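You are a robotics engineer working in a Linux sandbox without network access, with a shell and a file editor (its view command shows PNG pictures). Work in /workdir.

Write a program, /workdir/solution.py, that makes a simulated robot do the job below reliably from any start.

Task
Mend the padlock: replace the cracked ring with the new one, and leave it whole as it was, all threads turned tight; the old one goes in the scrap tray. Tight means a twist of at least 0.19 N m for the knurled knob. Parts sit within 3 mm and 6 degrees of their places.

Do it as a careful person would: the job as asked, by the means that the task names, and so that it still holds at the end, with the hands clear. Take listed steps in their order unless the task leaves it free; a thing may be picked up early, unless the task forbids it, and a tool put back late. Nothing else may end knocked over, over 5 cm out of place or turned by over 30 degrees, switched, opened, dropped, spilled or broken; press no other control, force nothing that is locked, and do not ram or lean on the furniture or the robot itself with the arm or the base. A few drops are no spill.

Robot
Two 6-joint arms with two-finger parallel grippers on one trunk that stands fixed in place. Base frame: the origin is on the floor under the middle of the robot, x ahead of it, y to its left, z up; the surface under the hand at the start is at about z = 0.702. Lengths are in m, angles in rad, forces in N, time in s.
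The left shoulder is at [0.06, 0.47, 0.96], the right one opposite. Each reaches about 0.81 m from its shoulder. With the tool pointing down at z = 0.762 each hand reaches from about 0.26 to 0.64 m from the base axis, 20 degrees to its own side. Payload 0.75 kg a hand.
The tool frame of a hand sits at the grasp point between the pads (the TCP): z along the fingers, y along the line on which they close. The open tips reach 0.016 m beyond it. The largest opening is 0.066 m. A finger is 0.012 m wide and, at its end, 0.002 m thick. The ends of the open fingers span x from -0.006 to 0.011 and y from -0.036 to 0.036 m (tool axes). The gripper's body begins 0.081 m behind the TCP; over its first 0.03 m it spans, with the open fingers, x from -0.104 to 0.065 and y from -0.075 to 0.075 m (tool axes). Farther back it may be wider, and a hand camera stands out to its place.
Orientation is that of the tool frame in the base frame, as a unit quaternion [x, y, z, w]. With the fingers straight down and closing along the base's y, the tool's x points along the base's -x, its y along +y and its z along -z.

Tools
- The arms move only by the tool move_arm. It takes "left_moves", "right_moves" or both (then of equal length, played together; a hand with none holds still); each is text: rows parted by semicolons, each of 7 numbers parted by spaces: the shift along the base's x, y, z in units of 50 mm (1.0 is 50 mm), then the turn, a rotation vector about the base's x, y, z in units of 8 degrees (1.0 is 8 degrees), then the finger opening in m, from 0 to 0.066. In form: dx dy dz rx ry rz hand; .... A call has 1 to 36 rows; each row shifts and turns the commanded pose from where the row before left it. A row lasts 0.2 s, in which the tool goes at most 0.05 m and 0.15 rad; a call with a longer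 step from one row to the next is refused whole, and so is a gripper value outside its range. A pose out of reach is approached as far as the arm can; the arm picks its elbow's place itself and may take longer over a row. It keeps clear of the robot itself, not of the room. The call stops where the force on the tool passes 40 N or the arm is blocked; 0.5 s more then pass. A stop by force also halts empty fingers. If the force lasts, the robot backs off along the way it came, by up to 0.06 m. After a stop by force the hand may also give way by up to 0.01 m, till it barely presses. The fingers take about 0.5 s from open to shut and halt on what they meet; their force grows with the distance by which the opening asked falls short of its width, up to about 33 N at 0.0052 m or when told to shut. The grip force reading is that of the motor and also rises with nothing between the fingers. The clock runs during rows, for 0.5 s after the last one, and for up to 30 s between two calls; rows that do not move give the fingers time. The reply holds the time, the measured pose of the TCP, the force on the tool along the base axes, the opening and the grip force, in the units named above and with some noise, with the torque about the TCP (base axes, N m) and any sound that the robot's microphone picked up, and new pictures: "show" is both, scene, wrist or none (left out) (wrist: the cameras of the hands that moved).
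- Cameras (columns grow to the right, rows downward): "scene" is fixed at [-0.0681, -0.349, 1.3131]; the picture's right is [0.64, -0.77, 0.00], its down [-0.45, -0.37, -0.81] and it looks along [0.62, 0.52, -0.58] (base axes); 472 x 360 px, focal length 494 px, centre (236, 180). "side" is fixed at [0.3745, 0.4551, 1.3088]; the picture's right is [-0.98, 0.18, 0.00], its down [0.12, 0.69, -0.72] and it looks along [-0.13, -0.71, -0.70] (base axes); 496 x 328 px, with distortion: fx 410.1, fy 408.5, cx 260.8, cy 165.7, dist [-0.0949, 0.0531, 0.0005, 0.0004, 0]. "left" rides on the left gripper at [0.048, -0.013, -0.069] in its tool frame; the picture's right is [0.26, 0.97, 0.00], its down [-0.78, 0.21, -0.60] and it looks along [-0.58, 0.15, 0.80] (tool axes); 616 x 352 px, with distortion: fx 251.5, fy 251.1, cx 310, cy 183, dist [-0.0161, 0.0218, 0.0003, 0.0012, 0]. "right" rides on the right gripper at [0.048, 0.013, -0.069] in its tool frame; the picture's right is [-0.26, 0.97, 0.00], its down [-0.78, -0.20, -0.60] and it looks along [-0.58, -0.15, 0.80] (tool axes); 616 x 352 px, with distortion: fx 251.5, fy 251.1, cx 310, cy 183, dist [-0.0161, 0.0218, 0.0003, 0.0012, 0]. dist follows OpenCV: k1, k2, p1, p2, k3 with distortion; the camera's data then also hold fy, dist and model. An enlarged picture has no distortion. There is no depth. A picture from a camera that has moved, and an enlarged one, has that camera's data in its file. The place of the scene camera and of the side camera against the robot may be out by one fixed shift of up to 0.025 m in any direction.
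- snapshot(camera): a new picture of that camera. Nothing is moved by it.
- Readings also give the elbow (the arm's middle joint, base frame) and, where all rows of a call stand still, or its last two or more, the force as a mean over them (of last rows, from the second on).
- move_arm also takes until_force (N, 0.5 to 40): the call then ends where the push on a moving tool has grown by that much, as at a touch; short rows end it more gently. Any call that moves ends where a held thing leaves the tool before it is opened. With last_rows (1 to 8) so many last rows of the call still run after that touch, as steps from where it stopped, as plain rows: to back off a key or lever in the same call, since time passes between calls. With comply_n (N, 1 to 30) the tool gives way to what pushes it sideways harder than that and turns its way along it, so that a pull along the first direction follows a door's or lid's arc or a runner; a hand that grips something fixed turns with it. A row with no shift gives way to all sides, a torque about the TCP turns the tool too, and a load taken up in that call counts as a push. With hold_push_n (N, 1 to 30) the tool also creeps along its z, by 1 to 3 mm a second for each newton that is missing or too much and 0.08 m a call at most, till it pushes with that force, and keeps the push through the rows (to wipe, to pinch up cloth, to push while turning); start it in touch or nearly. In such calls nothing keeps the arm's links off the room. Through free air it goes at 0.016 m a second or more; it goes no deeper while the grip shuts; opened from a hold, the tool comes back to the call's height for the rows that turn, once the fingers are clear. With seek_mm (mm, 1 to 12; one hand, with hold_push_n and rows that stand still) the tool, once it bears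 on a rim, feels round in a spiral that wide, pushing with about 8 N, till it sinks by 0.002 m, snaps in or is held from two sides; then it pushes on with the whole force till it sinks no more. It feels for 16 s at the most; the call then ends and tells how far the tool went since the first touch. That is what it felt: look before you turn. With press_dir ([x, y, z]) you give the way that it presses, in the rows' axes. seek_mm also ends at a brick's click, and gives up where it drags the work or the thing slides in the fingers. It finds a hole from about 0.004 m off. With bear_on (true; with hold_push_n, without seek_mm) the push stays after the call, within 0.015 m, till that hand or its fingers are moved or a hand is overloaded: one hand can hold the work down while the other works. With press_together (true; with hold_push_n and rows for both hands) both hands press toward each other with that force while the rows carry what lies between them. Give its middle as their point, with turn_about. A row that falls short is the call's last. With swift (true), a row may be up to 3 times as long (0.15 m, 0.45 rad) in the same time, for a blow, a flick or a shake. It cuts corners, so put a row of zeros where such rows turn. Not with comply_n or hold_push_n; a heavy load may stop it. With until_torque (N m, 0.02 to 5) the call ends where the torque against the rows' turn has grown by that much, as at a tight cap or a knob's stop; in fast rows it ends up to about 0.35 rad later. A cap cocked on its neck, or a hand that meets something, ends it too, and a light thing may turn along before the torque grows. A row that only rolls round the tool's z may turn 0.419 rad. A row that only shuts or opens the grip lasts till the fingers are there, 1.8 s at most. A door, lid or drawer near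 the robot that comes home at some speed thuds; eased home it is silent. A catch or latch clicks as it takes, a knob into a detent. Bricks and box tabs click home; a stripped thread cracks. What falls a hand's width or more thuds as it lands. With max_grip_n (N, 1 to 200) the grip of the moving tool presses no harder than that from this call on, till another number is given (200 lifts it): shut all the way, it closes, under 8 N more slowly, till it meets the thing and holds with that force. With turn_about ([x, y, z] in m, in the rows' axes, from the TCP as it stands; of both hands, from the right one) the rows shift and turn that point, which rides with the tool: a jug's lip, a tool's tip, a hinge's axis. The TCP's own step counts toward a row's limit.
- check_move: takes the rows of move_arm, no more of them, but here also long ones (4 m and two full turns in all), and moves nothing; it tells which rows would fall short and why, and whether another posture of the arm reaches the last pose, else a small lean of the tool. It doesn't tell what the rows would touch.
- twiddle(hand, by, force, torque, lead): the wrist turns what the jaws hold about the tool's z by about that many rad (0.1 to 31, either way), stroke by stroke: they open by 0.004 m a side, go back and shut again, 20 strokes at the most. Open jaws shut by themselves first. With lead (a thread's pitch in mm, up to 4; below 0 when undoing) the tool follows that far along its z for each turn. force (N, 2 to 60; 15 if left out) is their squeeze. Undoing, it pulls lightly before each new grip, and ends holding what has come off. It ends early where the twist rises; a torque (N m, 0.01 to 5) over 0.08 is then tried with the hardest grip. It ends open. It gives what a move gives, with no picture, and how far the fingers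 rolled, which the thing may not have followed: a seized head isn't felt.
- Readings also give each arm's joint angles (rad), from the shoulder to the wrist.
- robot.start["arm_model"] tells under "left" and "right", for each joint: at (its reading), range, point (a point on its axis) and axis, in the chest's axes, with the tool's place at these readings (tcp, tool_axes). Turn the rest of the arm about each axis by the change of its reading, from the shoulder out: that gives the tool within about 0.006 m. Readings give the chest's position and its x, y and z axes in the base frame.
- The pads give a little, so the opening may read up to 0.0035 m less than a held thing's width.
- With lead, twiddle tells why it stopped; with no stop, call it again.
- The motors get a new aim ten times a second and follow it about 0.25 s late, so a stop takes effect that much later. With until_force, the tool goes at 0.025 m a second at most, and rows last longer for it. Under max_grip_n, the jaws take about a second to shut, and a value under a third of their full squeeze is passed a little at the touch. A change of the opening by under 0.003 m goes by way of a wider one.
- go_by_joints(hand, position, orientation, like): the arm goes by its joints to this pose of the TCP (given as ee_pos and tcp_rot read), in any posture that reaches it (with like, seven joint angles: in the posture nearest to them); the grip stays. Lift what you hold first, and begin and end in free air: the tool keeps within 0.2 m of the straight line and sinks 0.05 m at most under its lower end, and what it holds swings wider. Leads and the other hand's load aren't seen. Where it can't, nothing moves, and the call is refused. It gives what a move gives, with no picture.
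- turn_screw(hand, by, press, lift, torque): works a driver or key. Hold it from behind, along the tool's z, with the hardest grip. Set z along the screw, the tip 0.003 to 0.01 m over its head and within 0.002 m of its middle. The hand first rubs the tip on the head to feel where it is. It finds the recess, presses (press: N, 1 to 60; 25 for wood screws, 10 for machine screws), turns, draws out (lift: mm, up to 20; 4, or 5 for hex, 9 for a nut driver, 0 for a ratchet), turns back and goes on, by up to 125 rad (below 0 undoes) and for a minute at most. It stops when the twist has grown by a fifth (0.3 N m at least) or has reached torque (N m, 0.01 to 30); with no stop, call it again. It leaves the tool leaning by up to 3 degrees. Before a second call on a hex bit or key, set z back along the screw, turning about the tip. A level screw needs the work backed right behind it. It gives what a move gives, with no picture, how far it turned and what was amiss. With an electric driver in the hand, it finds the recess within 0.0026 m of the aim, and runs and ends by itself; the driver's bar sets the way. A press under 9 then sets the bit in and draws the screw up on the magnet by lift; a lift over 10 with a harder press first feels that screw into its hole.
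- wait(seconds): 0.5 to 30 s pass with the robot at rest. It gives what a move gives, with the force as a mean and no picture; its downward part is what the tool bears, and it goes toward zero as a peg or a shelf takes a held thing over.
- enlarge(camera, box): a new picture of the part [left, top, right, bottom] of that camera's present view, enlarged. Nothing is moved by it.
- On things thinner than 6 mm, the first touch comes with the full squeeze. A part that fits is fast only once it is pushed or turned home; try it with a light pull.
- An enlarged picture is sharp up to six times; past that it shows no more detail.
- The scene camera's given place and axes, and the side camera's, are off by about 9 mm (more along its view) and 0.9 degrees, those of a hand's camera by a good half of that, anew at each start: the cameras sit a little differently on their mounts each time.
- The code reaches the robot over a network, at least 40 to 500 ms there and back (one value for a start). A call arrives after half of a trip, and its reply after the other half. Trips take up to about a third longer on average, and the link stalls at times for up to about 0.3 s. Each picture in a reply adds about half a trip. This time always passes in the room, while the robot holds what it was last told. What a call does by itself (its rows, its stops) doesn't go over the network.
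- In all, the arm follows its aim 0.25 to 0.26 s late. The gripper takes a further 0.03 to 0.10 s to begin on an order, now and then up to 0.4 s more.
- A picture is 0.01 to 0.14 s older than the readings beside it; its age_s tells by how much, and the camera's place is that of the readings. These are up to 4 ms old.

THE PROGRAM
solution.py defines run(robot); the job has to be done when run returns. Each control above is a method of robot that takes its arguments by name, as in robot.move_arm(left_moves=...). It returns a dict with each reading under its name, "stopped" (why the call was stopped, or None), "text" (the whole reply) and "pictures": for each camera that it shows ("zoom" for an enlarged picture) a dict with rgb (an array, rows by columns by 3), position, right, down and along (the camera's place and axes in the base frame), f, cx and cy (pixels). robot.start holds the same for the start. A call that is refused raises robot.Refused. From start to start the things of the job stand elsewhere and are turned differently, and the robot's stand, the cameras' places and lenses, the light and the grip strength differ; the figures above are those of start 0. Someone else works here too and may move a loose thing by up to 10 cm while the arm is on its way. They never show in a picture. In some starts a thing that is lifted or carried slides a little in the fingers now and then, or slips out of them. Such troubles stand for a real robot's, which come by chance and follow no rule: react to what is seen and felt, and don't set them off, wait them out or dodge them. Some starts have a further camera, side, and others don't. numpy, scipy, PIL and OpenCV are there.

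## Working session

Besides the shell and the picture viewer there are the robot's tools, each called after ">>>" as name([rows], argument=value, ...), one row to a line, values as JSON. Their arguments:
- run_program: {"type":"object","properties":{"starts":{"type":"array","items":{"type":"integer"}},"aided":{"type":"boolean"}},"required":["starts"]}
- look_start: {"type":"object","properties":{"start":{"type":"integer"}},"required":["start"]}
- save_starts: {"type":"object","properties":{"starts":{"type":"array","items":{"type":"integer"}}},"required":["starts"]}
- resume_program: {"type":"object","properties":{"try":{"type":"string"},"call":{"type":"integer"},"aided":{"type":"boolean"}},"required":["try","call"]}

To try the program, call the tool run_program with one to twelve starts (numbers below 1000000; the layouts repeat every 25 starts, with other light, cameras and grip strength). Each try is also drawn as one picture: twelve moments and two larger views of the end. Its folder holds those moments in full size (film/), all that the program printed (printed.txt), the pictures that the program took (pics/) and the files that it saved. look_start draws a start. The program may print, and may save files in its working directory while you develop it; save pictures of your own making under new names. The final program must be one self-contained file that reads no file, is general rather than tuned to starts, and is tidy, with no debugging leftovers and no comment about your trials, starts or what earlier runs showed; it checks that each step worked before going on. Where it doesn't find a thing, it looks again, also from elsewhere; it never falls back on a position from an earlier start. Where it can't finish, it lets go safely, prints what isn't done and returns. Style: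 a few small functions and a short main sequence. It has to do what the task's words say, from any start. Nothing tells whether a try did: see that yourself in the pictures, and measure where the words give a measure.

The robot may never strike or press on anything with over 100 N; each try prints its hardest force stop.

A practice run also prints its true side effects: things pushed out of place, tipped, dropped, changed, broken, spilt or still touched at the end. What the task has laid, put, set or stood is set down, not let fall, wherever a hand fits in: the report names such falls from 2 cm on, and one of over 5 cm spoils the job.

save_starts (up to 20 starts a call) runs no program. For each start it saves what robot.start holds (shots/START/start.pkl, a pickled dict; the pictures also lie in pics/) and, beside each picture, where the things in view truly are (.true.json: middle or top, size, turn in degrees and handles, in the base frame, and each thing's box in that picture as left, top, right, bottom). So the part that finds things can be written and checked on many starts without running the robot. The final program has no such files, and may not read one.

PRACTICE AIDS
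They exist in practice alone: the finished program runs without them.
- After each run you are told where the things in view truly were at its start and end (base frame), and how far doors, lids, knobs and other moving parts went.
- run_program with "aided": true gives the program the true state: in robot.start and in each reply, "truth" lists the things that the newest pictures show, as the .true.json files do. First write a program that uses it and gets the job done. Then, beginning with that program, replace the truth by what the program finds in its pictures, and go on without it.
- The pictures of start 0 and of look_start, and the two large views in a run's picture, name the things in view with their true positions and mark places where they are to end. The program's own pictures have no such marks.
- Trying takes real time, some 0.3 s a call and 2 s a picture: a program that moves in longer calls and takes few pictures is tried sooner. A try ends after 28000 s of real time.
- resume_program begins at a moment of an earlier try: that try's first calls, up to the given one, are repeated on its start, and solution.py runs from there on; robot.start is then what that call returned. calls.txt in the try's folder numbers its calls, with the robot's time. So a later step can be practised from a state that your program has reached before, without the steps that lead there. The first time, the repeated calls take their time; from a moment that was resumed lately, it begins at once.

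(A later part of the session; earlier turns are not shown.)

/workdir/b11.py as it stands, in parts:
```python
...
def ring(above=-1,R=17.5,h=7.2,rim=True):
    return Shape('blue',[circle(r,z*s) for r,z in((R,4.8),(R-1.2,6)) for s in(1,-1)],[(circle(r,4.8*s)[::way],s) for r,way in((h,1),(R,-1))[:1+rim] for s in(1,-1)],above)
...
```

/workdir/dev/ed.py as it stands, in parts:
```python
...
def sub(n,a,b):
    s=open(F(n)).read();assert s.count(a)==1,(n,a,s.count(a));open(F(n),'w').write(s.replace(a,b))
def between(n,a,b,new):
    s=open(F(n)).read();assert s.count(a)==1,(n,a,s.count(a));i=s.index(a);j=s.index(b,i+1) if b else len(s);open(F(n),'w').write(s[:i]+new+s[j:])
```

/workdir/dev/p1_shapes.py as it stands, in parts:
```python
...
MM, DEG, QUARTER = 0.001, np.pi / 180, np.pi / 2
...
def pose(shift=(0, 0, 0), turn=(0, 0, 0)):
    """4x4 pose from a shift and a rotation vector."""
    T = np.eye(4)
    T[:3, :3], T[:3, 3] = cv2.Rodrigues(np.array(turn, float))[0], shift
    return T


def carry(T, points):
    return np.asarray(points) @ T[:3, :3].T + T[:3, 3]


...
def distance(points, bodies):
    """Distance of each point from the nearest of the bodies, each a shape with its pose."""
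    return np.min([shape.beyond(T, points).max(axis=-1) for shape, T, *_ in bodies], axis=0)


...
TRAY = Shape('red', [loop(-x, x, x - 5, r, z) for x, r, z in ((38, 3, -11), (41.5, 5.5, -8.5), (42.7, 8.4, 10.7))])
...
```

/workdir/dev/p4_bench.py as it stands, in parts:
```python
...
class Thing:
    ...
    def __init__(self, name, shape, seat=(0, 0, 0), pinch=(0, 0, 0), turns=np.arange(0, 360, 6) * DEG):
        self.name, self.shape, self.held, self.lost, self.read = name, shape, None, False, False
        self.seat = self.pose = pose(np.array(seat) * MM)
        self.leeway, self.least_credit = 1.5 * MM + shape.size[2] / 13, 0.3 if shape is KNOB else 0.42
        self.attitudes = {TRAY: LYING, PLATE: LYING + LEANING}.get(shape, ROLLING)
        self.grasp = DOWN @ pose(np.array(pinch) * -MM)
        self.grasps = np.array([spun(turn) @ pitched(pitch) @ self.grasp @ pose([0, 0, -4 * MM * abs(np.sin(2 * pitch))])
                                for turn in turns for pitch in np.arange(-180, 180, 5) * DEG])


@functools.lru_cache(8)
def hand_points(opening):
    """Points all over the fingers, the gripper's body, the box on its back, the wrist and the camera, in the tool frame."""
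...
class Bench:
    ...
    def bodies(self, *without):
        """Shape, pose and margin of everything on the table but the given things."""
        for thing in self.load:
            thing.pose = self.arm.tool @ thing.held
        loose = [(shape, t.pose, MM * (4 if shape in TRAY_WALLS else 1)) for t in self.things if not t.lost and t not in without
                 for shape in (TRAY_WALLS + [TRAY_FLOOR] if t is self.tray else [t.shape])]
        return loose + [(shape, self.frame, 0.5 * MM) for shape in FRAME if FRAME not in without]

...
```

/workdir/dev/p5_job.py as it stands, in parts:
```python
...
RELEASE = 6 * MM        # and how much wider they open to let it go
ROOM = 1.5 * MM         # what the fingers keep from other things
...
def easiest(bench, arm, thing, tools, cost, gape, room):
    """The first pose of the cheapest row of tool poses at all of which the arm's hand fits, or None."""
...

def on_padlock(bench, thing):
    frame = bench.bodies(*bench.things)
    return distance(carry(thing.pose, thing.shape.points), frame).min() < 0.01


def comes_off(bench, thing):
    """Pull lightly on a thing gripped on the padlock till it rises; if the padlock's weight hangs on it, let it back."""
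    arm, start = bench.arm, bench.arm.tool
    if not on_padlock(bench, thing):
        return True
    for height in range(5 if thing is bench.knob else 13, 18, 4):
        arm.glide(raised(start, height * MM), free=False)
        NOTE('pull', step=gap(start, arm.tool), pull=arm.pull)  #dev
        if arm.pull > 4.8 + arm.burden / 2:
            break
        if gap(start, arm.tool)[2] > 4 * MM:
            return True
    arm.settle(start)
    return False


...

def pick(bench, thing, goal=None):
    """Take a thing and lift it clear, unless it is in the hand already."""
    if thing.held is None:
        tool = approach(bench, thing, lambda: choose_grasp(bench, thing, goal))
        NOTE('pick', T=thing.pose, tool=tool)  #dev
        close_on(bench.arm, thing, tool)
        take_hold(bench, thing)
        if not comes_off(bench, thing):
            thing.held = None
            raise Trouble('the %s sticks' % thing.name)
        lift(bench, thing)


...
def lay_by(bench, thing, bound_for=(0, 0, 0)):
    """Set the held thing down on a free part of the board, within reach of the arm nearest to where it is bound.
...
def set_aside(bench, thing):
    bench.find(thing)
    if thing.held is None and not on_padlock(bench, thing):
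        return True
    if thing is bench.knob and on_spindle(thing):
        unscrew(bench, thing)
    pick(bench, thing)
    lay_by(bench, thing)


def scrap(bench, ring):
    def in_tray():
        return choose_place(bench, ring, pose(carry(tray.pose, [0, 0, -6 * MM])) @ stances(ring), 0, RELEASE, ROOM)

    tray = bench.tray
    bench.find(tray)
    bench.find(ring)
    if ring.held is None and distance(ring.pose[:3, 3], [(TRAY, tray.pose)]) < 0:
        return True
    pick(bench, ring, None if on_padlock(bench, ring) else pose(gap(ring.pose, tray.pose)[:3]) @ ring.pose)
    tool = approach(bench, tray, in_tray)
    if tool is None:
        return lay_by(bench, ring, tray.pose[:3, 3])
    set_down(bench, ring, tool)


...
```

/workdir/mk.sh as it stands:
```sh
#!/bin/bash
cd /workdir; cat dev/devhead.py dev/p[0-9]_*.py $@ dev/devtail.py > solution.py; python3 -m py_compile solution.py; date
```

View /workdir/v/a.png

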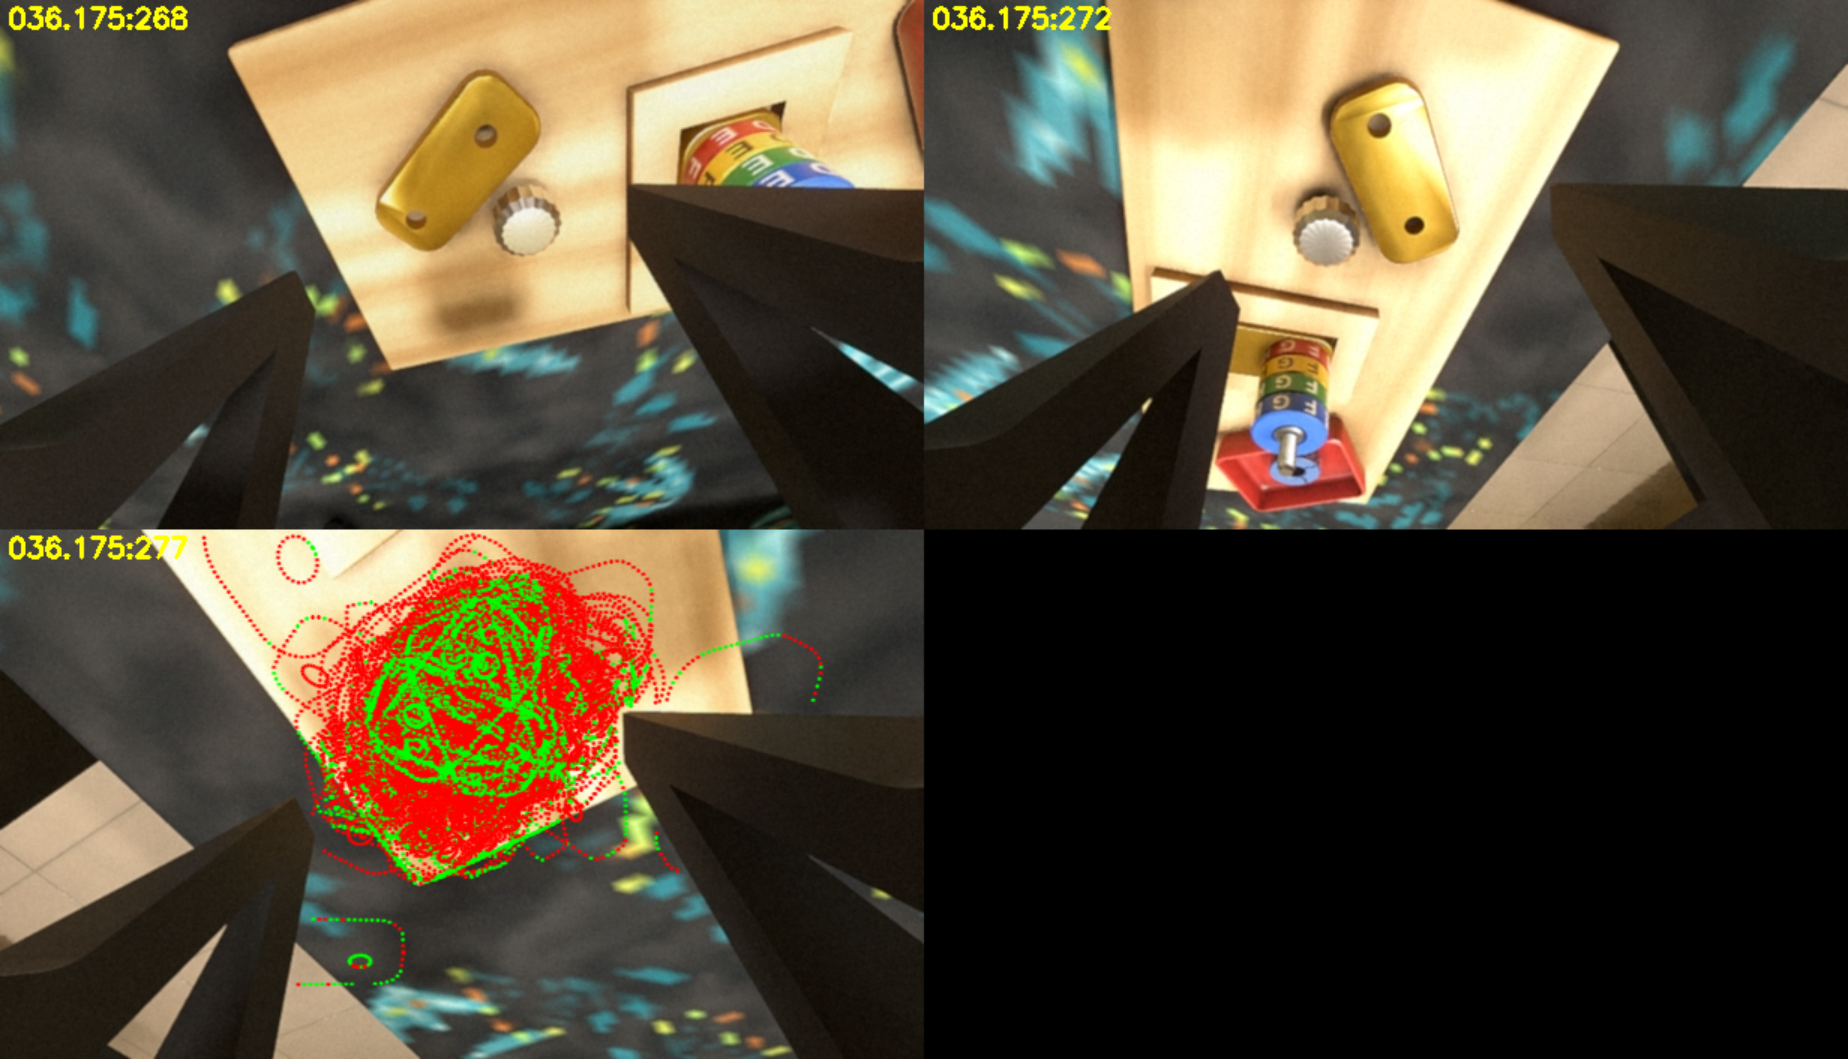

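```bash
cd /workdir && mkdir -p dev/v36 && cp dev/p[0-9]_*.py dev/v36/ && cat dev/ed.py && cat dev/p2_vision.py | sed -n 1,400p | grep -n -A32 "^def credit" ; cat dev/devhead.py | head -80; cat dev/devtail.py
```

```text
import glob
def F(n): return glob.glob('/workdir/dev/p%d_*.py'%n)[0]
def sub(n,a,b):
    s=open(F(n)).read();assert s.count(a)==1,(n,a,s.count(a));open(F(n),'w').write(s.replace(a,b))
def between(n,a,b,new):
    s=open(F(n)).read();assert s.count(a)==1,(n,a,s.count(a));i=s.index(a);j=s.index(b,i+1) if b else len(s);open(F(n),'w').write(s[:i]+new+s[j:])
205:def credit(pic, shape, T, colour=0.5, blur=0.3 * MM, shifts=np.zeros((1, 3))):
206-    """How well, up to 1, the picture shows the edges of a shape at pose T, for each of some small shifts.
207-
208-    The wrong colour takes that share of it away."""
209-    (points, normals), core = outline(pic, T, shape), carry(T, shape.core[::4])
210-    seen, core = pic.sees(points), core[pic.sees(core)]
211-    if not len(core) or not seen.any():
212-        return np.zeros(len(shifts))
213-    some = np.flatnonzero(seen)[::seen.sum() // 150 + 1]
214-    offsets = (pic.project(T[:3, 3] + shifts) - pic.project(T[:3, 3]))[:, None]
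215-    edge = pic.agreement(pic.project(points[some]) + offsets, normals[some], blur * pic.f / norm(gap(T, pic.pose)[:3]))
216-    tint = tinted(shape.tint, pic.colours(pic.project(core) + offsets)).mean(axis=1)
217-    return edge * ramp(seen.mean(), 0, 0.5) * (1 - colour * ramp(tint, 0.5, 0))
218-
219-
220-def slide(pic, shape, T, slack):
221-    """The pose T, shifted level by up to slack to where the shape shows best."""
222-    shifts = square(slack, MM).reshape(-1, 3)
223-    return pose(shifts[credit(pic, shape, T, blur=0.8 * MM, shifts=shifts).argmax()]) @ T
224-
225-
226-def refine(pic, shape, T, doubt, reach=8, axes=np.eye(4)):
227-    """Pose of a shape fitted from the guess T, whose doubt is given along the axes of another pose."""
228-    about = pose(T[:3, 3] - axes[:3, 3]) @ axes
229-    step = fit(pic, [(shape, inv(about) @ T)], about, doubt, reach)[0]
230-    return about @ pose(step[:3], step[3:]) @ inv(about) @ T
231-
232-
import pickle, traceback
_LOG=[]
class Rec:
    def __init__(s,robot):
        s.robot=robot; s.start=robot.start; s.Refused=robot.Refused; s.resumed=robot.start['time']>1
        if s.resumed: s.start=pickle.load(open('/workdir/runs/%s/log.pkl'%open('/workdir/dev/resume.txt').read().split()[0],'rb'))[0][2]
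        _LOG.append(('start',{},s.start))
    def __getattr__(s,n):
        f=getattr(s.robot,n)
        def g(**k):
            r=f(**k); _LOG.append((n,k,r)); return r
        return g
def NOTE(n,**k): _LOG.append(('note',k,{'text':n}))
def DEBUG(pic,pixels,good): _LOG.append(('dots',dict(pixels=pixels.astype('f'),good=good),{'text':''}))
def TRUTH(name):
    for n,k,r in _LOG[::-1]:
        for t in r.get('truth') or []:
            if t['name']==name: return t
_SKIP=[]
def _plain(d): return {k:v for k,v in d.items() if k not in('robot','lens','reply','shape','grasps','grasp','seat','arms','arm','things','knob','plate','old','new','tray','survey','views','viewed','attitudes','least_credit','leeway','blocked')}
def SAVE(b,step,things):
    import copy
    views={a.name:[dict(p.__dict__,bodies=[],streaks={}) for p in a.views] for a in b.arms}
    _LOG.append(('dots0',dict(views=views,viewed={a.name:[(_SHAPES().index(s),T,m) for s,T,m in a.viewed] for a in b.arms},**copy.deepcopy(dict(step=(step.__name__,[t.name for t in things]),bench=_plain(b.__dict__),arm=b.arm and b.arm.name,arms=[_plain(a.__dict__) for a in b.arms],things=[_plain(t.__dict__) for t in b.things]))),{'text':''}))
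def _SHAPES(): return [BOARD,POCKET,TRAY,RING,PLATE,KNOB]+TRAY_WALLS+[TRAY_FLOOR]+FRAME+FINGERS+KNUCKLES
def RESTORE(b):
    if not b.robot.resumed: return False
    run,call=open('/workdir/dev/resume.txt').read().split();c=0;S=None
    L=pickle.load(open('/workdir/runs/%s/log.pkl'%run,'rb'));c=L[0][1].get('first',0)
    for n,k,r in L[1:]:
        if n not in('note','dots','dots0'): c+=1
        if n=='dots0' and c==int(call) and 'step' in k: S=k
    _LOG[0][1]['first']=int(call)
    b.__dict__.update(S['bench']);b.arm=[a for a in b.arms if a.name==S['arm']][0]
    b.arms.sort(key=lambda a:a.name!=S['arms'][0]['name'])
    for o,d in zip(b.arms+b.things,S['arms']+S['things']): o.__dict__.update({k:v for k,v in d.items() if k not in('sag','weight')})
    for a in b.arms:
        a.viewed=[(_SHAPES()[i],T,m) for i,T,m in S['viewed'][a.name]]
        for d in (S['views'] or {}).get(a.name,[]):
            p=Picture.__new__(Picture);p.__dict__.update(d);a.views.append(p)
    _SKIP.append(S['step']);return True
def SKIP(step,things):
    if _SKIP and _SKIP[0]==(step.__name__,[t.name for t in things]): _SKIP.clear()
    return bool(_SKIP)
def _pp(p): return p and dict(p.__dict__,rgb=p.rgb.astype('f2'),streaks={},earlier=_pp(p.earlier),bodies=[(_SHAPES().index(s),P,m) for s,P,m in p.bodies])
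def SEEK(b,thing,pics,at,n=[0]):
    n[0]+=1
    if n[0]>14: return
    import copy
    _LOG.append(('dots0',dict(seek=thing.name,at=at,pics=[_pp(p) for p in pics],frame=b.frame,things=copy.deepcopy([_plain(t.__dict__) for t in b.things])),{'text':''}))

_run=run
def run(robot):
    try: _run(Rec(robot))
    except Exception as e: print('CRASH',repr(e),[(f.name,f.lineno) for f in traceback.extract_tb(e.__traceback__)][2:])
    finally: pickle.dump(_LOG,open('log.pkl','wb'))
```

```bash
cd /workdir && cat > /tmp/e.py <<'E'
exec(open('/workdir/dev/ed.py').read())
between(5,'def on_padlock(','def comes_off(','''def on_padlock(bench, thing):
    return thing.distance_from(bench.bodies(*bench.things)) < 0.01


''')
sub(4,'''                                for turn in turns for pitch in np.arange(-180, 180, 5) * DEG])
''','''                                for turn in turns for pitch in np.arange(-180, 180, 5) * DEG])

    def distance_from(self, bodies):
        return distance(carry(self.pose, self.shape.points), bodies).min()
''')
sub(5,'''def pick(bench, thing, goal=None):
    """Take a thing and lift it clear, unless it is in the hand already."""
    if thing.held is None:
''','''def hemmed_in(bench, thing):
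    return all(easiest(bench, arm, thing, thing.pose @ thing.grasps[:, None], 0, RELEASE, ROOM) is None for arm in bench.arms)


def make_room(bench, thing):
    """Lay by a loose part that leaves the fingers no room beside a thing."""
    for other in bench.knob, bench.plate, bench.old, bench.new:
        loose = not (other is thing or other.lost or bench.load or on_padlock(bench, other))
        if loose and other.distance_from([(thing.shape, thing.pose)]) < 0.015 and hemmed_in(bench, thing) > hemmed_in(bench, other):
            pick(bench, other)
    for other in bench.load:
        lay_by(bench, other)


def pick(bench, thing, goal=None):
    """Take a thing and lift it clear, unless it is in the hand already."""
    if thing.held is None:
        make_room(bench, thing)
''')
sub(5,'''        if loose and other.distance_from([(thing.shape, thing.pose)]) < 0.015 and hemmed_in(bench, thing) > hemmed_in(bench, other):
''','''        near = loose and other.distance_from([(thing.shape, thing.pose)]) < 0.015
        if near and hemmed_in(bench, thing) and not hemmed_in(bench, other):
''')
sub(5,'''    if thing.held is None and not on_padlock(bench, thing):
        return True
''','''    if thing.held is None and not on_padlock(bench, thing) and from_tray(bench, thing) > 0.01:
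        return True
''')
sub(5,'''    if ring.held is None and distance(ring.pose[:3, 3], [(TRAY, tray.pose)]) < 0:
''','''    if ring.held is None and from_tray(bench, ring) < 0:
''')
sub(5,'''def comes_off(''','''def from_tray(bench, thing):
    return distance(thing.pose[:3, 3], [(TRAY, bench.tray.pose)])


def comes_off(''')
E
python3 /tmp/e.py; ./mk.sh; echo "036_start175 277" > dev/resume.txt; ls -t dev | head -60 | tr '\n' ' '; grep -l -i -E "chaos|drop" dev/*.py
```

```text
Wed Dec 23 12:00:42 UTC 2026
resume.txt p5_job.py p4_bench.py v36 t1.py p1_shapes.py p3_arm.py v35 lag3.py lag2.py lag.py tw2.py x7.py open.py regain.py v29 drift2.py drift3.py shares.py state.py drift.py bands6.py p2_vision.py bands5.py bands bands4.py bands2.py bands3.py bands.py v27 ov.py tw.py mock3.py mock.py seeks sk2.py mkseeks.py keep.py devhead.py body.py tr4.py off.py v25 tr3.py tr2.py trays.pkl tr1.py x6.py sk.py bmove.py ev6.py ev5.py ev4.py lows.py ev3.py ev2.py v22 ev1.py loc slips.py dev/x6.py
```

>>> resume_program(try="036_start175", call=277)

```text
start 175: the program ran to its end; ended at 898 s after 229 calls; force stops 0; side effects: none; picture: runs/037_start175/film.png
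truly, at the start (base frame, m): letter ring middle [0.425, -0.05, 0.73], turned -90.0 degrees; letter ring middle [0.425, -0.05, 0.742], turned -90.0 degrees; letter ring middle [0.425, -0.05, 0.754], turned -90.0 degrees; new ring middle [0.365, -0.038, 0.718], turned 169.0 degrees; end plate middle [0.444, -0.05, 0.777], turned -90.0 degrees; knurled knob middle [0.425, -0.05, 0.792], turned -90.0 degrees; cracked ring middle [0.425, -0.05, 0.766], turned -90.0 degrees; scrap top [0.408, 0.053, 0.716], turned -151.0 degrees; scrap tray middle [0.408, 0.053, 0.723], turned -151.0 degrees; padlock frame middle [0.444, -0.05, 0.751], turned -90.0 degrees; mending board middle [0.425, -0.05, 0.711], turned -90.0 degrees
truly, at the end (base frame, m): letter ring middle [0.423, -0.051, 0.73], turned -92.0 degrees; letter ring middle [0.423, -0.051, 0.742], turned -92.0 degrees; letter ring middle [0.423, -0.051, 0.754], turned -92.0 degrees; new ring middle [0.423, -0.051, 0.766], turned -92.0 degrees; end plate middle [0.442, -0.051, 0.777], turned -92.0 degrees; knurled knob middle [0.423, -0.051, 0.792], turned 118.0 degrees; cracked ring middle [0.408, 0.054, 0.722], turned -136.0 degrees; scrap top [0.408, 0.053, 0.716], turned -152.0 degrees; spanner middle [0.34, 0.65, 0.706], turned -10.0 degrees; steel tray middle [0.61, 0.425, 0.716], turned -88.0 degrees
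The padlock is mended.
```

```bash
cd /workdir && cat dev/x6.py; cat dev/slips.py; cd dev; export OMP_NUM_THREADS=1; grep -l "left the tool" ../runs/0[23]*/printed.txt | wc -l; ls -d ../runs/0[23]* | wc -l; df -h /workdir | tail -1; du -sh ../runs
```

```text
# practice only: drop the load at random moments
import sys as _s
_send=Arm.send;_init=Bench.__init__;_D={'n':0}
def _i(b,r):
    _init(b,r);_D['b']=b;_D['rng']=np.random.default_rng(int(abs(r.start['left_ee_pos'][0]*1e4+r.start['right_ee_pos'][1]*1e6))+SEED)
Bench.__init__=_i
def _sd(a,aims,**o):
    b=_D['b'];f=_s._getframe();names=[]
    while f: names.append(f.f_code.co_name);f=f.f_back
    if b.load and _D['n']<DROPS and ('travel' in names or 'lift' in names) and _D['rng'].random()<len(aims)/RATE*(.5 if b.load[0] is b.plate else 1):
        _D['n']+=1;k=_D['rng'].integers(1,len(aims)+1);_send(a,aims[:k]);a.grip=a.opening+.008;_send(a,[a.aim]);a.grip=0;_send(a,[a.aim]);a.aim=a.read+a.sag;a.jump(a.q)
        raise Trouble('DROPPED %s at %s'%(b.load[0].name,(a.tool[:3,3]*1000).round()))
    _send(a,aims,**o)
Arm.send=_sd
SEED=0;DROPS=2;RATE=70
import sys;sys.path.insert(0,'/workdir/dev')
from util import *
import glob,os
for d in sorted(sum([glob.glob('/workdir/runs/%03d_*'%int(r)) for r in sys.argv[1:]],[])):
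    L=pickle.load(open(d+'/log.pkl','rb'));c=0;out=[];cur=None;t0=0;held=0;lifted=None;tot=0
    for n,k,r in L[1:]:
        if n not in('note','dots','dots0'):
            c+=1
            if n=='move_arm':
                h='left' if 'left_moves' in k else 'right';g=float(k[h+'_moves'].split()[-1]);t=r['time']
                if g==0 and (r[h+'_grip_force']<20 or r['stopped'] and 'left the' in r['stopped'] or r[h+'_opening']<.01): out.append('%d:%s%s t+%.0f'%(c,cur,'(left)' if r['stopped'] else '(F%.0f o%.1f)'%(r[h+'_grip_force'],r[h+'_opening']*1000),t-(lifted or t)))
                if g>0 and lifted: tot+=t-lifted;lifted=None
        if n=='note' and r['text']=='STEP': cur=k['step']+' '+k['thing']
        if n=='note' and r['text']=='pull' and not lifted: lifted=t
    print(os.path.basename(d),'carry %.0fs'%tot,out)
22
117
/dev/vda        252G   19G   63G  23% /
16G	../runs
```

```bash
cd /workdir && sed -i 's/(.5 if b.load\[0\] is b.plate else 1)/(1.3 if b.load[0] is b.plate else 1)/; s/SEED=0;DROPS=2;RATE=70/SEED=1;DROPS=2;RATE=60/' dev/x6.py && ./mk.sh dev/x6.py
```

```text
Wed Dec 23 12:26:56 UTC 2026
```

>>> run_program(starts=[200,202,203,204,205,207,209,210,212,213,214,215])

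```text
start 200: the program ran to its end; ended at 843 s after 526 calls; force stops 0; side effects: none; picture: runs/038_start200/film.png
truly, at the start (base frame, m): letter ring middle [0.425, -0.05, 0.73], turned -90.0 degrees; letter ring middle [0.425, -0.05, 0.742], turned -90.0 degrees; letter ring middle [0.425, -0.05, 0.754], turned -90.0 degrees; new ring middle [0.365, -0.038, 0.718], turned 169.0 degrees; end plate middle [0.444, -0.05, 0.777], turned -90.0 degrees; knurled knob middle [0.425, -0.05, 0.792], turned -90.0 degrees; cracked ring middle [0.425, -0.05, 0.766], turned -90.0 degrees; scrap top [0.408, 0.053, 0.716], turned -151.0 degrees; padlock frame middle [0.444, -0.05, 0.751], turned -90.0 degrees; mending board middle [0.425, -0.05, 0.711], turned -90.0 degrees; scrap tray middle [0.408, 0.053, 0.723], turned -151.0 degrees; large screwdriver middle [0.791, -0.185, 0.955], turned 96.0 degrees
truly, at the end (base frame, m): letter ring middle [0.423, -0.051, 0.73], turned -93.0 degrees; letter ring middle [0.423, -0.051, 0.742], turned -93.0 degrees; letter ring middle [0.423, -0.051, 0.754], turned -93.0 degrees; new ring middle [0.423, -0.051, 0.766], turned -93.0 degrees; end plate middle [0.442, -0.052, 0.777], turned -92.0 degrees; knurled knob middle [0.423, -0.051, 0.792], turned 108.0 degrees; cracked ring middle [0.407, 0.051, 0.722], turned 138.0 degrees; scrap top [0.407, 0.052, 0.716], turned -152.0 degrees; spanner middle [0.34, 0.65, 0.706], turned -10.0 degrees; steel tray middle [0.61, 0.425, 0.716], turned -88.0 degrees
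Trouble: DROPPED end plate at [ 17.  -0. 124.]
Trouble: DROPPED cracked ring at [ -1.   0. 100.]
Trouble: the new ring does not go over the spindle
Trouble: stopped (right hand): the held thing left the tool; the commanded pose is now the measured one
The padlock is mended.

start 202: the program ran to its end; ended at 1876 s after 944 calls; force stops 0; side effects: none; picture: runs/038_start202/film.png
truly, at the start (base frame, m): letter ring middle [0.425, 0.15, 0.73], turned -90.0 degrees; letter ring middle [0.425, 0.15, 0.742], turned -90.0 degrees; letter ring middle [0.425, 0.15, 0.754], turned -90.0 degrees; new ring middle [0.419, 0.221, 0.718], turned -9.0 degrees; end plate middle [0.444, 0.15, 0.777], turned -90.0 degrees; knurled knob middle [0.425, 0.15, 0.792], turned -90.0 degrees; cracked ring middle [0.425, 0.15, 0.766], turned -90.0 degrees; scrap top [0.341, 0.132, 0.716], turned -176.0 degrees; padlock frame middle [0.444, 0.15, 0.751], turned -90.0 degrees; scrap tray middle [0.341, 0.132, 0.723], turned -176.0 degrees; mending board middle [0.425, 0.15, 0.711], turned -90.0 degrees; striped rag middle [0.82, 0.27, 0.956], its own corners [[0.787, 0.452, 0.942], [0.748, 0.144, 0.942], [0.916, 0.157, 0.942], [0.934, 0.344, 0.942]], 60% lying open
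truly, at the end (base frame, m): letter ring middle [0.423, 0.152, 0.73], turned -92.0 degrees; letter ring middle [0.423, 0.152, 0.742], turned -92.0 degrees; letter ring middle [0.424, 0.152, 0.754], turned -92.0 degrees; new ring middle [0.424, 0.152, 0.766], turned -92.0 degrees; end plate middle [0.443, 0.151, 0.777], turned 87.0 degrees; knurled knob middle [0.423, 0.152, 0.792], turned -74.0 degrees; cracked ring middle [0.339, 0.134, 0.722], turned -116.0 degrees; scrap top [0.341, 0.135, 0.716], turned -177.0 degrees; padlock frame middle [0.442, 0.152, 0.751], turned -91.0 degrees; scrap tray middle [0.341, 0.135, 0.723], turned -177.0 degrees; mending board middle [0.424, 0.152, 0.711], turned -90.0 degrees
Trouble: something is under the knob
Trouble: something is under the knob
Trouble: something is under the knob
Trouble: something is under the knob
Trouble: something is under the knob
Trouble: something is under the knob
Trouble: something is under the knob
Trouble: DROPPED knob at [-40. -41.  78.]
Trouble: stopped in row 7 (left hand): the held thing left the tool; the commanded pose is now the measured one
Trouble: DROPPED new ring at [-6. 68. 35.]
Trouble: the new ring is not where it should be
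Trouble: the new ring is not to be found
Trouble: the end plate is not where it should be
Trouble: the knob is not where it should be
Trouble: stopped in row 9 (left hand): the held thing left the tool; the commanded pose is now the measured one
The padlock is mended.

start 203: the program ran to its end; ended at 784 s after 474 calls; force stops 0; side effects: none; picture: runs/038_start203/film.png
truly, at the start (base frame, m): letter ring middle [0.425, 0.1, 0.73], turned -90.0 degrees; letter ring middle [0.425, 0.1, 0.742], turned -90.0 degrees; letter ring middle [0.425, 0.1, 0.754], turned -90.0 degrees; new ring middle [0.494, 0.215, 0.718], turned 10.0 degrees; end plate middle [0.444, 0.1, 0.777], turned -90.0 degrees; knurled knob middle [0.425, 0.1, 0.792], turned -90.0 degrees; cracked ring middle [0.425, 0.1, 0.766], turned -90.0 degrees; scrap top [0.425, -0.015, 0.716], turned -90.0 degrees; scrap tray middle [0.425, -0.015, 0.723], turned -90.0 degrees; padlock frame middle [0.444, 0.1, 0.751], turned -90.0 degrees; mending board middle [0.425, 0.1, 0.711], turned -90.0 degrees; striped rag middle [0.82, 0.22, 0.956], its own corners [[0.787, 0.402, 0.942], [0.748, 0.094, 0.942], [0.916, 0.107, 0.942], [0.934, 0.294, 0.942]], 60% lying open
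truly, at the end (base frame, m): letter ring middle [0.423, 0.101, 0.73], turned -91.0 degrees; letter ring middle [0.423, 0.101, 0.742], turned -91.0 degrees; letter ring middle [0.423, 0.101, 0.754], turned -91.0 degrees; new ring middle [0.423, 0.101, 0.766], turned -91.0 degrees; end plate middle [0.442, 0.1, 0.777], turned -91.0 degrees; knurled knob middle [0.423, 0.101, 0.792], turned 62.0 degrees; cracked ring middle [0.423, -0.009, 0.722], turned -133.0 degrees; scrap top [0.424, -0.014, 0.716], turned -90.0 degrees
Trouble: DROPPED knob at [ -1.  -2. 124.]
Trouble: DROPPED cracked ring at [   2. -113.   66.]
The padlock is mended.

start 204: the program ran to its end; ended at 772 s after 439 calls; force stops 0; side effects: none; picture: runs/038_start204/film.png
truly, at the start (base frame, m): letter ring middle [0.475, 0.1, 0.73], turned -90.0 degrees; letter ring middle [0.475, 0.1, 0.742], turned -90.0 degrees; letter ring middle [0.475, 0.1, 0.754], turned -90.0 degrees; new ring middle [0.531, 0.239, 0.718], turned 159.0 degrees; end plate middle [0.494, 0.1, 0.777], turned -90.0 degrees; knurled knob middle [0.475, 0.1, 0.792], turned -90.0 degrees; cracked ring middle [0.475, 0.1, 0.766], turned -90.0 degrees; scrap top [0.381, 0.09, 0.715], turned -53.0 degrees; scrap tray middle [0.38, 0.09, 0.722], turned -53.0 degrees; padlock frame middle [0.494, 0.1, 0.751], turned -90.0 degrees; mending board middle [0.475, 0.1, 0.711], turned -90.0 degrees
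truly, at the end (base frame, m): letter ring middle [0.474, 0.101, 0.73], turned -91.0 degrees; letter ring middle [0.474, 0.101, 0.742], turned -91.0 degrees; letter ring middle [0.474, 0.101, 0.754], turned -91.0 degrees; new ring middle [0.474, 0.101, 0.766], turned -91.0 degrees; end plate middle [0.493, 0.1, 0.777], turned -92.0 degrees; knurled knob middle [0.474, 0.101, 0.792], turned 117.0 degrees; cracked ring middle [0.358, 0.103, 0.717], turned -128.0 degrees; scrap top [0.379, 0.091, 0.715], turned -53.0 degrees
Trouble: DROPPED cracked ring at [ 2.  1. 92.]
Trouble: DROPPED cracked ring at [-104.  -21.   69.]
The padlock is mended.

start 205: the program ran to its end; ended at 727 s after 469 calls; force stops 0; side effects: none; picture: runs/038_start205/film.png
truly, at the start (base frame, m): letter ring middle [0.425, 0.15, 0.73], turned -90.0 degrees; letter ring middle [0.425, 0.15, 0.742], turned -90.0 degrees; letter ring middle [0.425, 0.15, 0.754], turned -90.0 degrees; new ring middle [0.385, 0.298, 0.718], turned 3.0 degrees; end plate middle [0.444, 0.15, 0.777], turned -90.0 degrees; knurled knob middle [0.425, 0.15, 0.792], turned -90.0 degrees; cracked ring middle [0.425, 0.15, 0.766], turned -90.0 degrees; scrap top [0.425, 0.035, 0.716], turned -90.0 degrees; scrap tray middle [0.425, 0.035, 0.723], turned -90.0 degrees; padlock frame middle [0.444, 0.15, 0.751], turned -90.0 degrees; mending board middle [0.425, 0.15, 0.711], turned -90.0 degrees; thin screwdriver middle [0.777, 0.22, 0.949], turned 70.0 degrees; striped rag middle [0.82, 0.27, 0.956], its own corners [[0.787, 0.452, 0.942], [0.748, 0.144, 0.942], [0.916, 0.157, 0.942], [0.934, 0.344, 0.942]], 60% lying open; steel tray middle [0.61, 0.625, 0.716], turned -88.0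 degrees; cable lock middle [0.864, 0.424, 0.951], turned -98.0 degrees
truly, at the end (base frame, m): letter ring middle [0.422, 0.153, 0.73], turned -92.0 degrees; letter ring middle [0.422, 0.152, 0.742], turned -92.0 degrees; letter ring middle [0.422, 0.152, 0.754], turned -92.0 degrees; new ring middle [0.422, 0.152, 0.766], turned -92.0 degrees; end plate middle [0.441, 0.152, 0.777], turned -93.0 degrees; knurled knob middle [0.422, 0.152, 0.792], turned 144.0 degrees; cracked ring middle [0.423, 0.034, 0.722], turned 28.0 degrees; scrap top [0.422, 0.037, 0.716], turned -90.0 degrees; padlock frame middle [0.441, 0.152, 0.751], turned -92.0 degrees; mending board middle [0.423, 0.152, 0.711], turned -90.0 degrees
Trouble: DROPPED cracked ring at [  2.  -3. 108.]
Trouble: DROPPED end plate at [ 34. 104.  48.]
The padlock is mended.

start 207: the program ran to its end; ended at 674 s after 428 calls; force stops 0; side effects: none; picture: runs/038_start207/film.png
truly, at the start (base frame, m): letter ring middle [0.425, 0.15, 0.73], turned -90.0 degrees; letter ring middle [0.425, 0.15, 0.742], turned -90.0 degrees; letter ring middle [0.425, 0.15, 0.754], turned -90.0 degrees; new ring middle [0.302, 0.099, 0.708], turned 142.0 degrees; end plate middle [0.444, 0.15, 0.777], turned -90.0 degrees; knurled knob middle [0.425, 0.15, 0.792], turned -90.0 degrees; cracked ring middle [0.425, 0.15, 0.766], turned -90.0 degrees; scrap top [0.425, 0.035, 0.716], turned -90.0 degrees; scrap tray middle [0.425, 0.035, 0.723], turned -90.0 degrees; padlock frame middle [0.444, 0.15, 0.751], turned -90.0 degrees; mending board middle [0.425, 0.15, 0.711], turned -90.0 degrees; large screwdriver middle [0.791, 0.015, 0.955], turned 96.0 degrees
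truly, at the end (base frame, m): letter ring middle [0.423, 0.152, 0.73], turned -91.0 degrees; letter ring middle [0.423, 0.152, 0.742], turned -91.0 degrees; letter ring middle [0.423, 0.152, 0.754], turned -91.0 degrees; new ring middle [0.423, 0.152, 0.766], turned -91.0 degrees; end plate middle [0.443, 0.151, 0.777], turned -91.0 degrees; knurled knob middle [0.423, 0.152, 0.792], turned -161.0 degrees; cracked ring middle [0.424, 0.035, 0.722], turned -23.0 degrees; scrap top [0.424, 0.036, 0.716], turned -90.0 degrees; padlock frame middle [0.442, 0.151, 0.751], turned -91.0 degrees; mending board middle [0.424, 0.151, 0.711], turned -90.0 degrees
Trouble: DROPPED knob at [ 1. 39. 97.]
Trouble: DROPPED end plate at [ 24.  -1. 127.]
The padlock is mended.

start 209: the program ran to its end; ended at 769 s after 507 calls; force stops 0; side effects: none; picture: runs/038_start209/film.png
truly, at the start (base frame, m): letter ring middle [0.475, 0.1, 0.73], turned -90.0 degrees; letter ring middle [0.475, 0.1, 0.742], turned -90.0 degrees; letter ring middle [0.475, 0.1, 0.754], turned -90.0 degrees; new ring middle [0.521, 0.183, 0.718], turned 106.0 degrees; end plate middle [0.494, 0.1, 0.777], turned -90.0 degrees; knurled knob middle [0.475, 0.1, 0.792], turned -90.0 degrees; cracked ring middle [0.475, 0.1, 0.766], turned -90.0 degrees; scrap top [0.475, -0.015, 0.716], turned -90.0 degrees; scrap tray middle [0.475, -0.015, 0.723], turned -90.0 degrees; padlock frame middle [0.494, 0.1, 0.751], turned -90.0 degrees; mending board middle [0.475, 0.1, 0.711], turned -90.0 degrees
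truly, at the end (base frame, m): letter ring middle [0.471, 0.103, 0.73], turned -91.0 degrees; letter ring middle [0.471, 0.103, 0.742], turned -91.0 degrees; letter ring middle [0.472, 0.103, 0.754], turned -91.0 degrees; new ring middle [0.472, 0.103, 0.766], turned -89.0 degrees; end plate middle [0.49, 0.102, 0.777], turned -92.0 degrees; knurled knob middle [0.471, 0.103, 0.792], turned -154.0 degrees; cracked ring middle [0.469, -0.011, 0.722], turned -25.0 degrees; scrap top [0.471, -0.012, 0.716], turned -90.0 degrees
Trouble: the fingers did not meet the end plate squarely
Trouble: DROPPED end plate at [-8. 97. 77.]
Trouble: DROPPED cracked ring at [  0.  -6. 100.]
Trouble: the knob is not where it should be
The padlock is mended.

start 210: the program ran to its end; ended at 886 s after 481 calls; force stops 0; side effects: none; picture: runs/038_start210/film.png
truly, at the start (base frame, m): letter ring middle [0.425, 0.1, 0.73], turned -90.0 degrees; letter ring middle [0.425, 0.1, 0.742], turned -90.0 degrees; letter ring middle [0.425, 0.1, 0.754], turned -90.0 degrees; new ring middle [0.361, 0.065, 0.718], turned -16.0 degrees; end plate middle [0.444, 0.1, 0.777], turned -90.0 degrees; knurled knob middle [0.425, 0.1, 0.792], turned -90.0 degrees; cracked ring middle [0.425, 0.1, 0.766], turned -90.0 degrees; scrap top [0.333, 0.249, 0.715], turned -144.0 degrees; scrap tray middle [0.332, 0.249, 0.722], turned -144.0 degrees; padlock frame middle [0.444, 0.1, 0.751], turned -90.0 degrees; mending board middle [0.425, 0.1, 0.711], turned -90.0 degrees
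truly, at the end (base frame, m): letter ring middle [0.423, 0.103, 0.73], turned -92.0 degrees; letter ring middle [0.423, 0.103, 0.742], turned -92.0 degrees; letter ring middle [0.423, 0.103, 0.754], turned -92.0 degrees; new ring middle [0.423, 0.102, 0.766], turned -92.0 degrees; end plate middle [0.443, 0.102, 0.777], turned -93.0 degrees; knurled knob middle [0.423, 0.103, 0.792], turned 140.0 degrees; cracked ring middle [0.334, 0.251, 0.721], turned 163.0 degrees; scrap top [0.331, 0.251, 0.715], turned -144.0 degrees; scrap tray middle [0.33, 0.252, 0.722], turned -144.0 degrees
Trouble: the fingers did not meet the knob squarely
Trouble: DROPPED cracked ring at [-94. 147.  64.]
Trouble: DROPPED new ring at [-61. -37.  32.]
The padlock is mended.

start 212: the program ran to its end; ended at 687 s after 468 calls; force stops 0; side effects: none; picture: runs/038_start212/film.png
truly, at the start (base frame, m): letter ring middle [0.425, 0.1, 0.73], turned -90.0 degrees; letter ring middle [0.425, 0.1, 0.742], turned -90.0 degrees; letter ring middle [0.425, 0.1, 0.754], turned -90.0 degrees; new ring middle [0.374, 0.266, 0.718], turned -130.0 degrees; end plate middle [0.444, 0.1, 0.777], turned -90.0 degrees; knurled knob middle [0.425, 0.1, 0.792], turned -90.0 degrees; cracked ring middle [0.425, 0.1, 0.766], turned -90.0 degrees; scrap top [0.425, -0.015, 0.716], turned -90.0 degrees; padlock frame middle [0.444, 0.1, 0.751], turned -90.0 degrees; scrap tray middle [0.425, -0.015, 0.723], turned -90.0 degrees; mending board middle [0.425, 0.1, 0.711], turned -90.0 degrees
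truly, at the end (base frame, m): letter ring middle [0.425, 0.101, 0.73], turned -91.0 degrees; letter ring middle [0.425, 0.101, 0.742], turned -91.0 degrees; letter ring middle [0.425, 0.101, 0.754], turned -91.0 degrees; new ring middle [0.425, 0.1, 0.766], turned -90.0 degrees; end plate middle [0.443, 0.099, 0.777], turned -91.0 degrees; knurled knob middle [0.425, 0.1, 0.792], turned 130.0 degrees; cracked ring middle [0.426, -0.015, 0.722], turned -165.0 degrees; scrap top [0.425, -0.015, 0.716], turned -90.0 degrees
Trouble: DROPPED cracked ring at [  7. -63.  82.]
Trouble: DROPPED end plate at [ 36. 115.  48.]
The padlock is mended.

start 213: the program ran to its end; ended at 768 s after 461 calls; force stops 0; side effects: none; picture: runs/038_start213/film.png
truly, at the start (base frame, m): letter ring middle [0.425, 0.05, 0.73], turned -90.0 degrees; letter ring middle [0.425, 0.05, 0.742], turned -90.0 degrees; letter ring middle [0.425, 0.05, 0.754], turned -90.0 degrees; new ring middle [0.434, 0.215, 0.718], turned 127.0 degrees; end plate middle [0.444, 0.05, 0.777], turned -90.0 degrees; knurled knob middle [0.425, 0.05, 0.792], turned -90.0 degrees; cracked ring middle [0.425, 0.05, 0.766], turned -90.0 degrees; scrap top [0.425, -0.065, 0.716], turned -90.0 degrees; padlock frame middle [0.444, 0.05, 0.751], turned -90.0 degrees; mending board middle [0.425, 0.05, 0.711], turned -90.0 degrees; scrap tray middle [0.425, -0.065, 0.723], turned -90.0 degrees; striped rag middle [0.82, 0.17, 0.956], its own corners [[0.787, 0.352, 0.942], [0.748, 0.044, 0.942], [0.916, 0.057, 0.942], [0.934, 0.244, 0.942]], 60% lying open; short screwdriver middle [0.815, 0.046, 0.951], turned 78.0 degrees
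truly, at the end (base frame, m): letter ring middle [0.423, 0.051, 0.73], turned -91.0 degrees; letter ring middle [0.423, 0.051, 0.742], turned -91.0 degrees; letter ring middle [0.423, 0.051, 0.754], turned -91.0 degrees; new ring middle [0.424, 0.051, 0.766], turned -92.0 degrees; end plate middle [0.442, 0.05, 0.777], turned 88.0 degrees; knurled knob middle [0.423, 0.052, 0.792], turned -151.0 degrees; cracked ring middle [0.422, -0.062, 0.722], turned -178.0 degrees; scrap top [0.423, -0.063, 0.716], turned -90.0 degrees
Trouble: DROPPED end plate at [ 33.  14. 117.]
Trouble: DROPPED knob at [-12.  84.  52.]
The padlock is mended.

start 214: the program ran to its end; ended at 709 s after 449 calls; force stops 0; side effects: none; picture: runs/038_start214/film.png
truly, at the start (base frame, m): letter ring middle [0.425, 0.15, 0.73], turned -90.0 degrees; letter ring middle [0.425, 0.15, 0.742], turned -90.0 degrees; letter ring middle [0.425, 0.15, 0.754], turned -90.0 degrees; new ring middle [0.346, 0.266, 0.718], turned 176.0 degrees; end plate middle [0.444, 0.15, 0.777], turned -90.0 degrees; knurled knob middle [0.425, 0.15, 0.792], turned -90.0 degrees; cracked ring middle [0.425, 0.15, 0.766], turned -90.0 degrees; scrap top [0.443, 0.06, 0.716], turned 13.0 degrees; padlock frame middle [0.444, 0.15, 0.751], turned -90.0 degrees; scrap tray middle [0.443, 0.06, 0.723], turned 13.0 degrees; mending board middle [0.425, 0.15, 0.711], turned -90.0 degrees
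truly, at the end (base frame, m): letter ring middle [0.424, 0.151, 0.73], turned -92.0 degrees; letter ring middle [0.424, 0.151, 0.742], turned -92.0 degrees; letter ring middle [0.424, 0.151, 0.754], turned -92.0 degrees; new ring middle [0.424, 0.151, 0.766], turned -92.0 degrees; end plate middle [0.443, 0.15, 0.777], turned -92.0 degrees; knurled knob middle [0.424, 0.151, 0.792], turned -112.0 degrees; cracked ring middle [0.447, 0.055, 0.722], turned 37.0 degrees; scrap top [0.442, 0.06, 0.716], turned 13.0 degrees; padlock frame middle [0.443, 0.151, 0.751], turned -91.0 degrees; mending board middle [0.424, 0.151, 0.711], turned -90.0 degrees
Trouble: DROPPED knob at [-4. 65. 73.]
Trouble: stopped in row 16 (left hand): the held thing left the tool; the commanded pose is now the measured one
Trouble: DROPPED end plate at [ 37. 106.  60.]
The padlock is mended.

start 215: the program ran to its end; ended at 775 s after 533 calls; force stops 0; side effects: none; picture: runs/038_start215/film.png
truly, at the start (base frame, m): letter ring middle [0.425, 0.1, 0.73], turned -90.0 degrees; letter ring middle [0.425, 0.1, 0.742], turned -90.0 degrees; letter ring middle [0.425, 0.1, 0.754], turned -90.0 degrees; new ring middle [0.354, 0.161, 0.718], turned 143.0 degrees; end plate middle [0.444, 0.1, 0.777], turned -90.0 degrees; knurled knob middle [0.425, 0.1, 0.792], turned -90.0 degrees; cracked ring middle [0.425, 0.1, 0.766], turned -90.0 degrees; scrap top [0.425, -0.015, 0.716], turned -90.0 degrees; padlock frame middle [0.444, 0.1, 0.751], turned -90.0 degrees; scrap tray middle [0.425, -0.015, 0.723], turned -90.0 degrees; mending board middle [0.425, 0.1, 0.711], turned -90.0 degrees; striped rag middle [0.82, 0.22, 0.956], its own corners [[0.787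, 0.402, 0.942], [0.748, 0.094, 0.942], [0.916, 0.107, 0.942], [0.934, 0.294, 0.942]], 60% lying open; short screwdriver middle [0.815, 0.096, 0.951], turned 78.0 degrees; steel tray middle [0.61, 0.575, 0.716], turned -88.0 degrees; cable lock middle [0.864, 0.374, 0.951], turned -98.0 degrees
truly, at the end (base frame, m): letter ring middle [0.424, 0.102, 0.73], turned -92.0 degrees; letter ring middle [0.424, 0.102, 0.742], turned -92.0 degrees; letter ring middle [0.424, 0.102, 0.754], turned -92.0 degrees; new ring middle [0.424, 0.102, 0.766], turned -92.0 degrees; end plate middle [0.443, 0.101, 0.777], turned -93.0 degrees; knurled knob middle [0.423, 0.101, 0.792], turned 126.0 degrees; cracked ring middle [0.423, -0.014, 0.722], turned -117.0 degrees; scrap top [0.425, -0.016, 0.716], turned -90.0 degrees
Trouble: DROPPED end plate at [31. 48. 94.]
Trouble: DROPPED end plate at [28. 53. 50.]
The padlock is mended.
```

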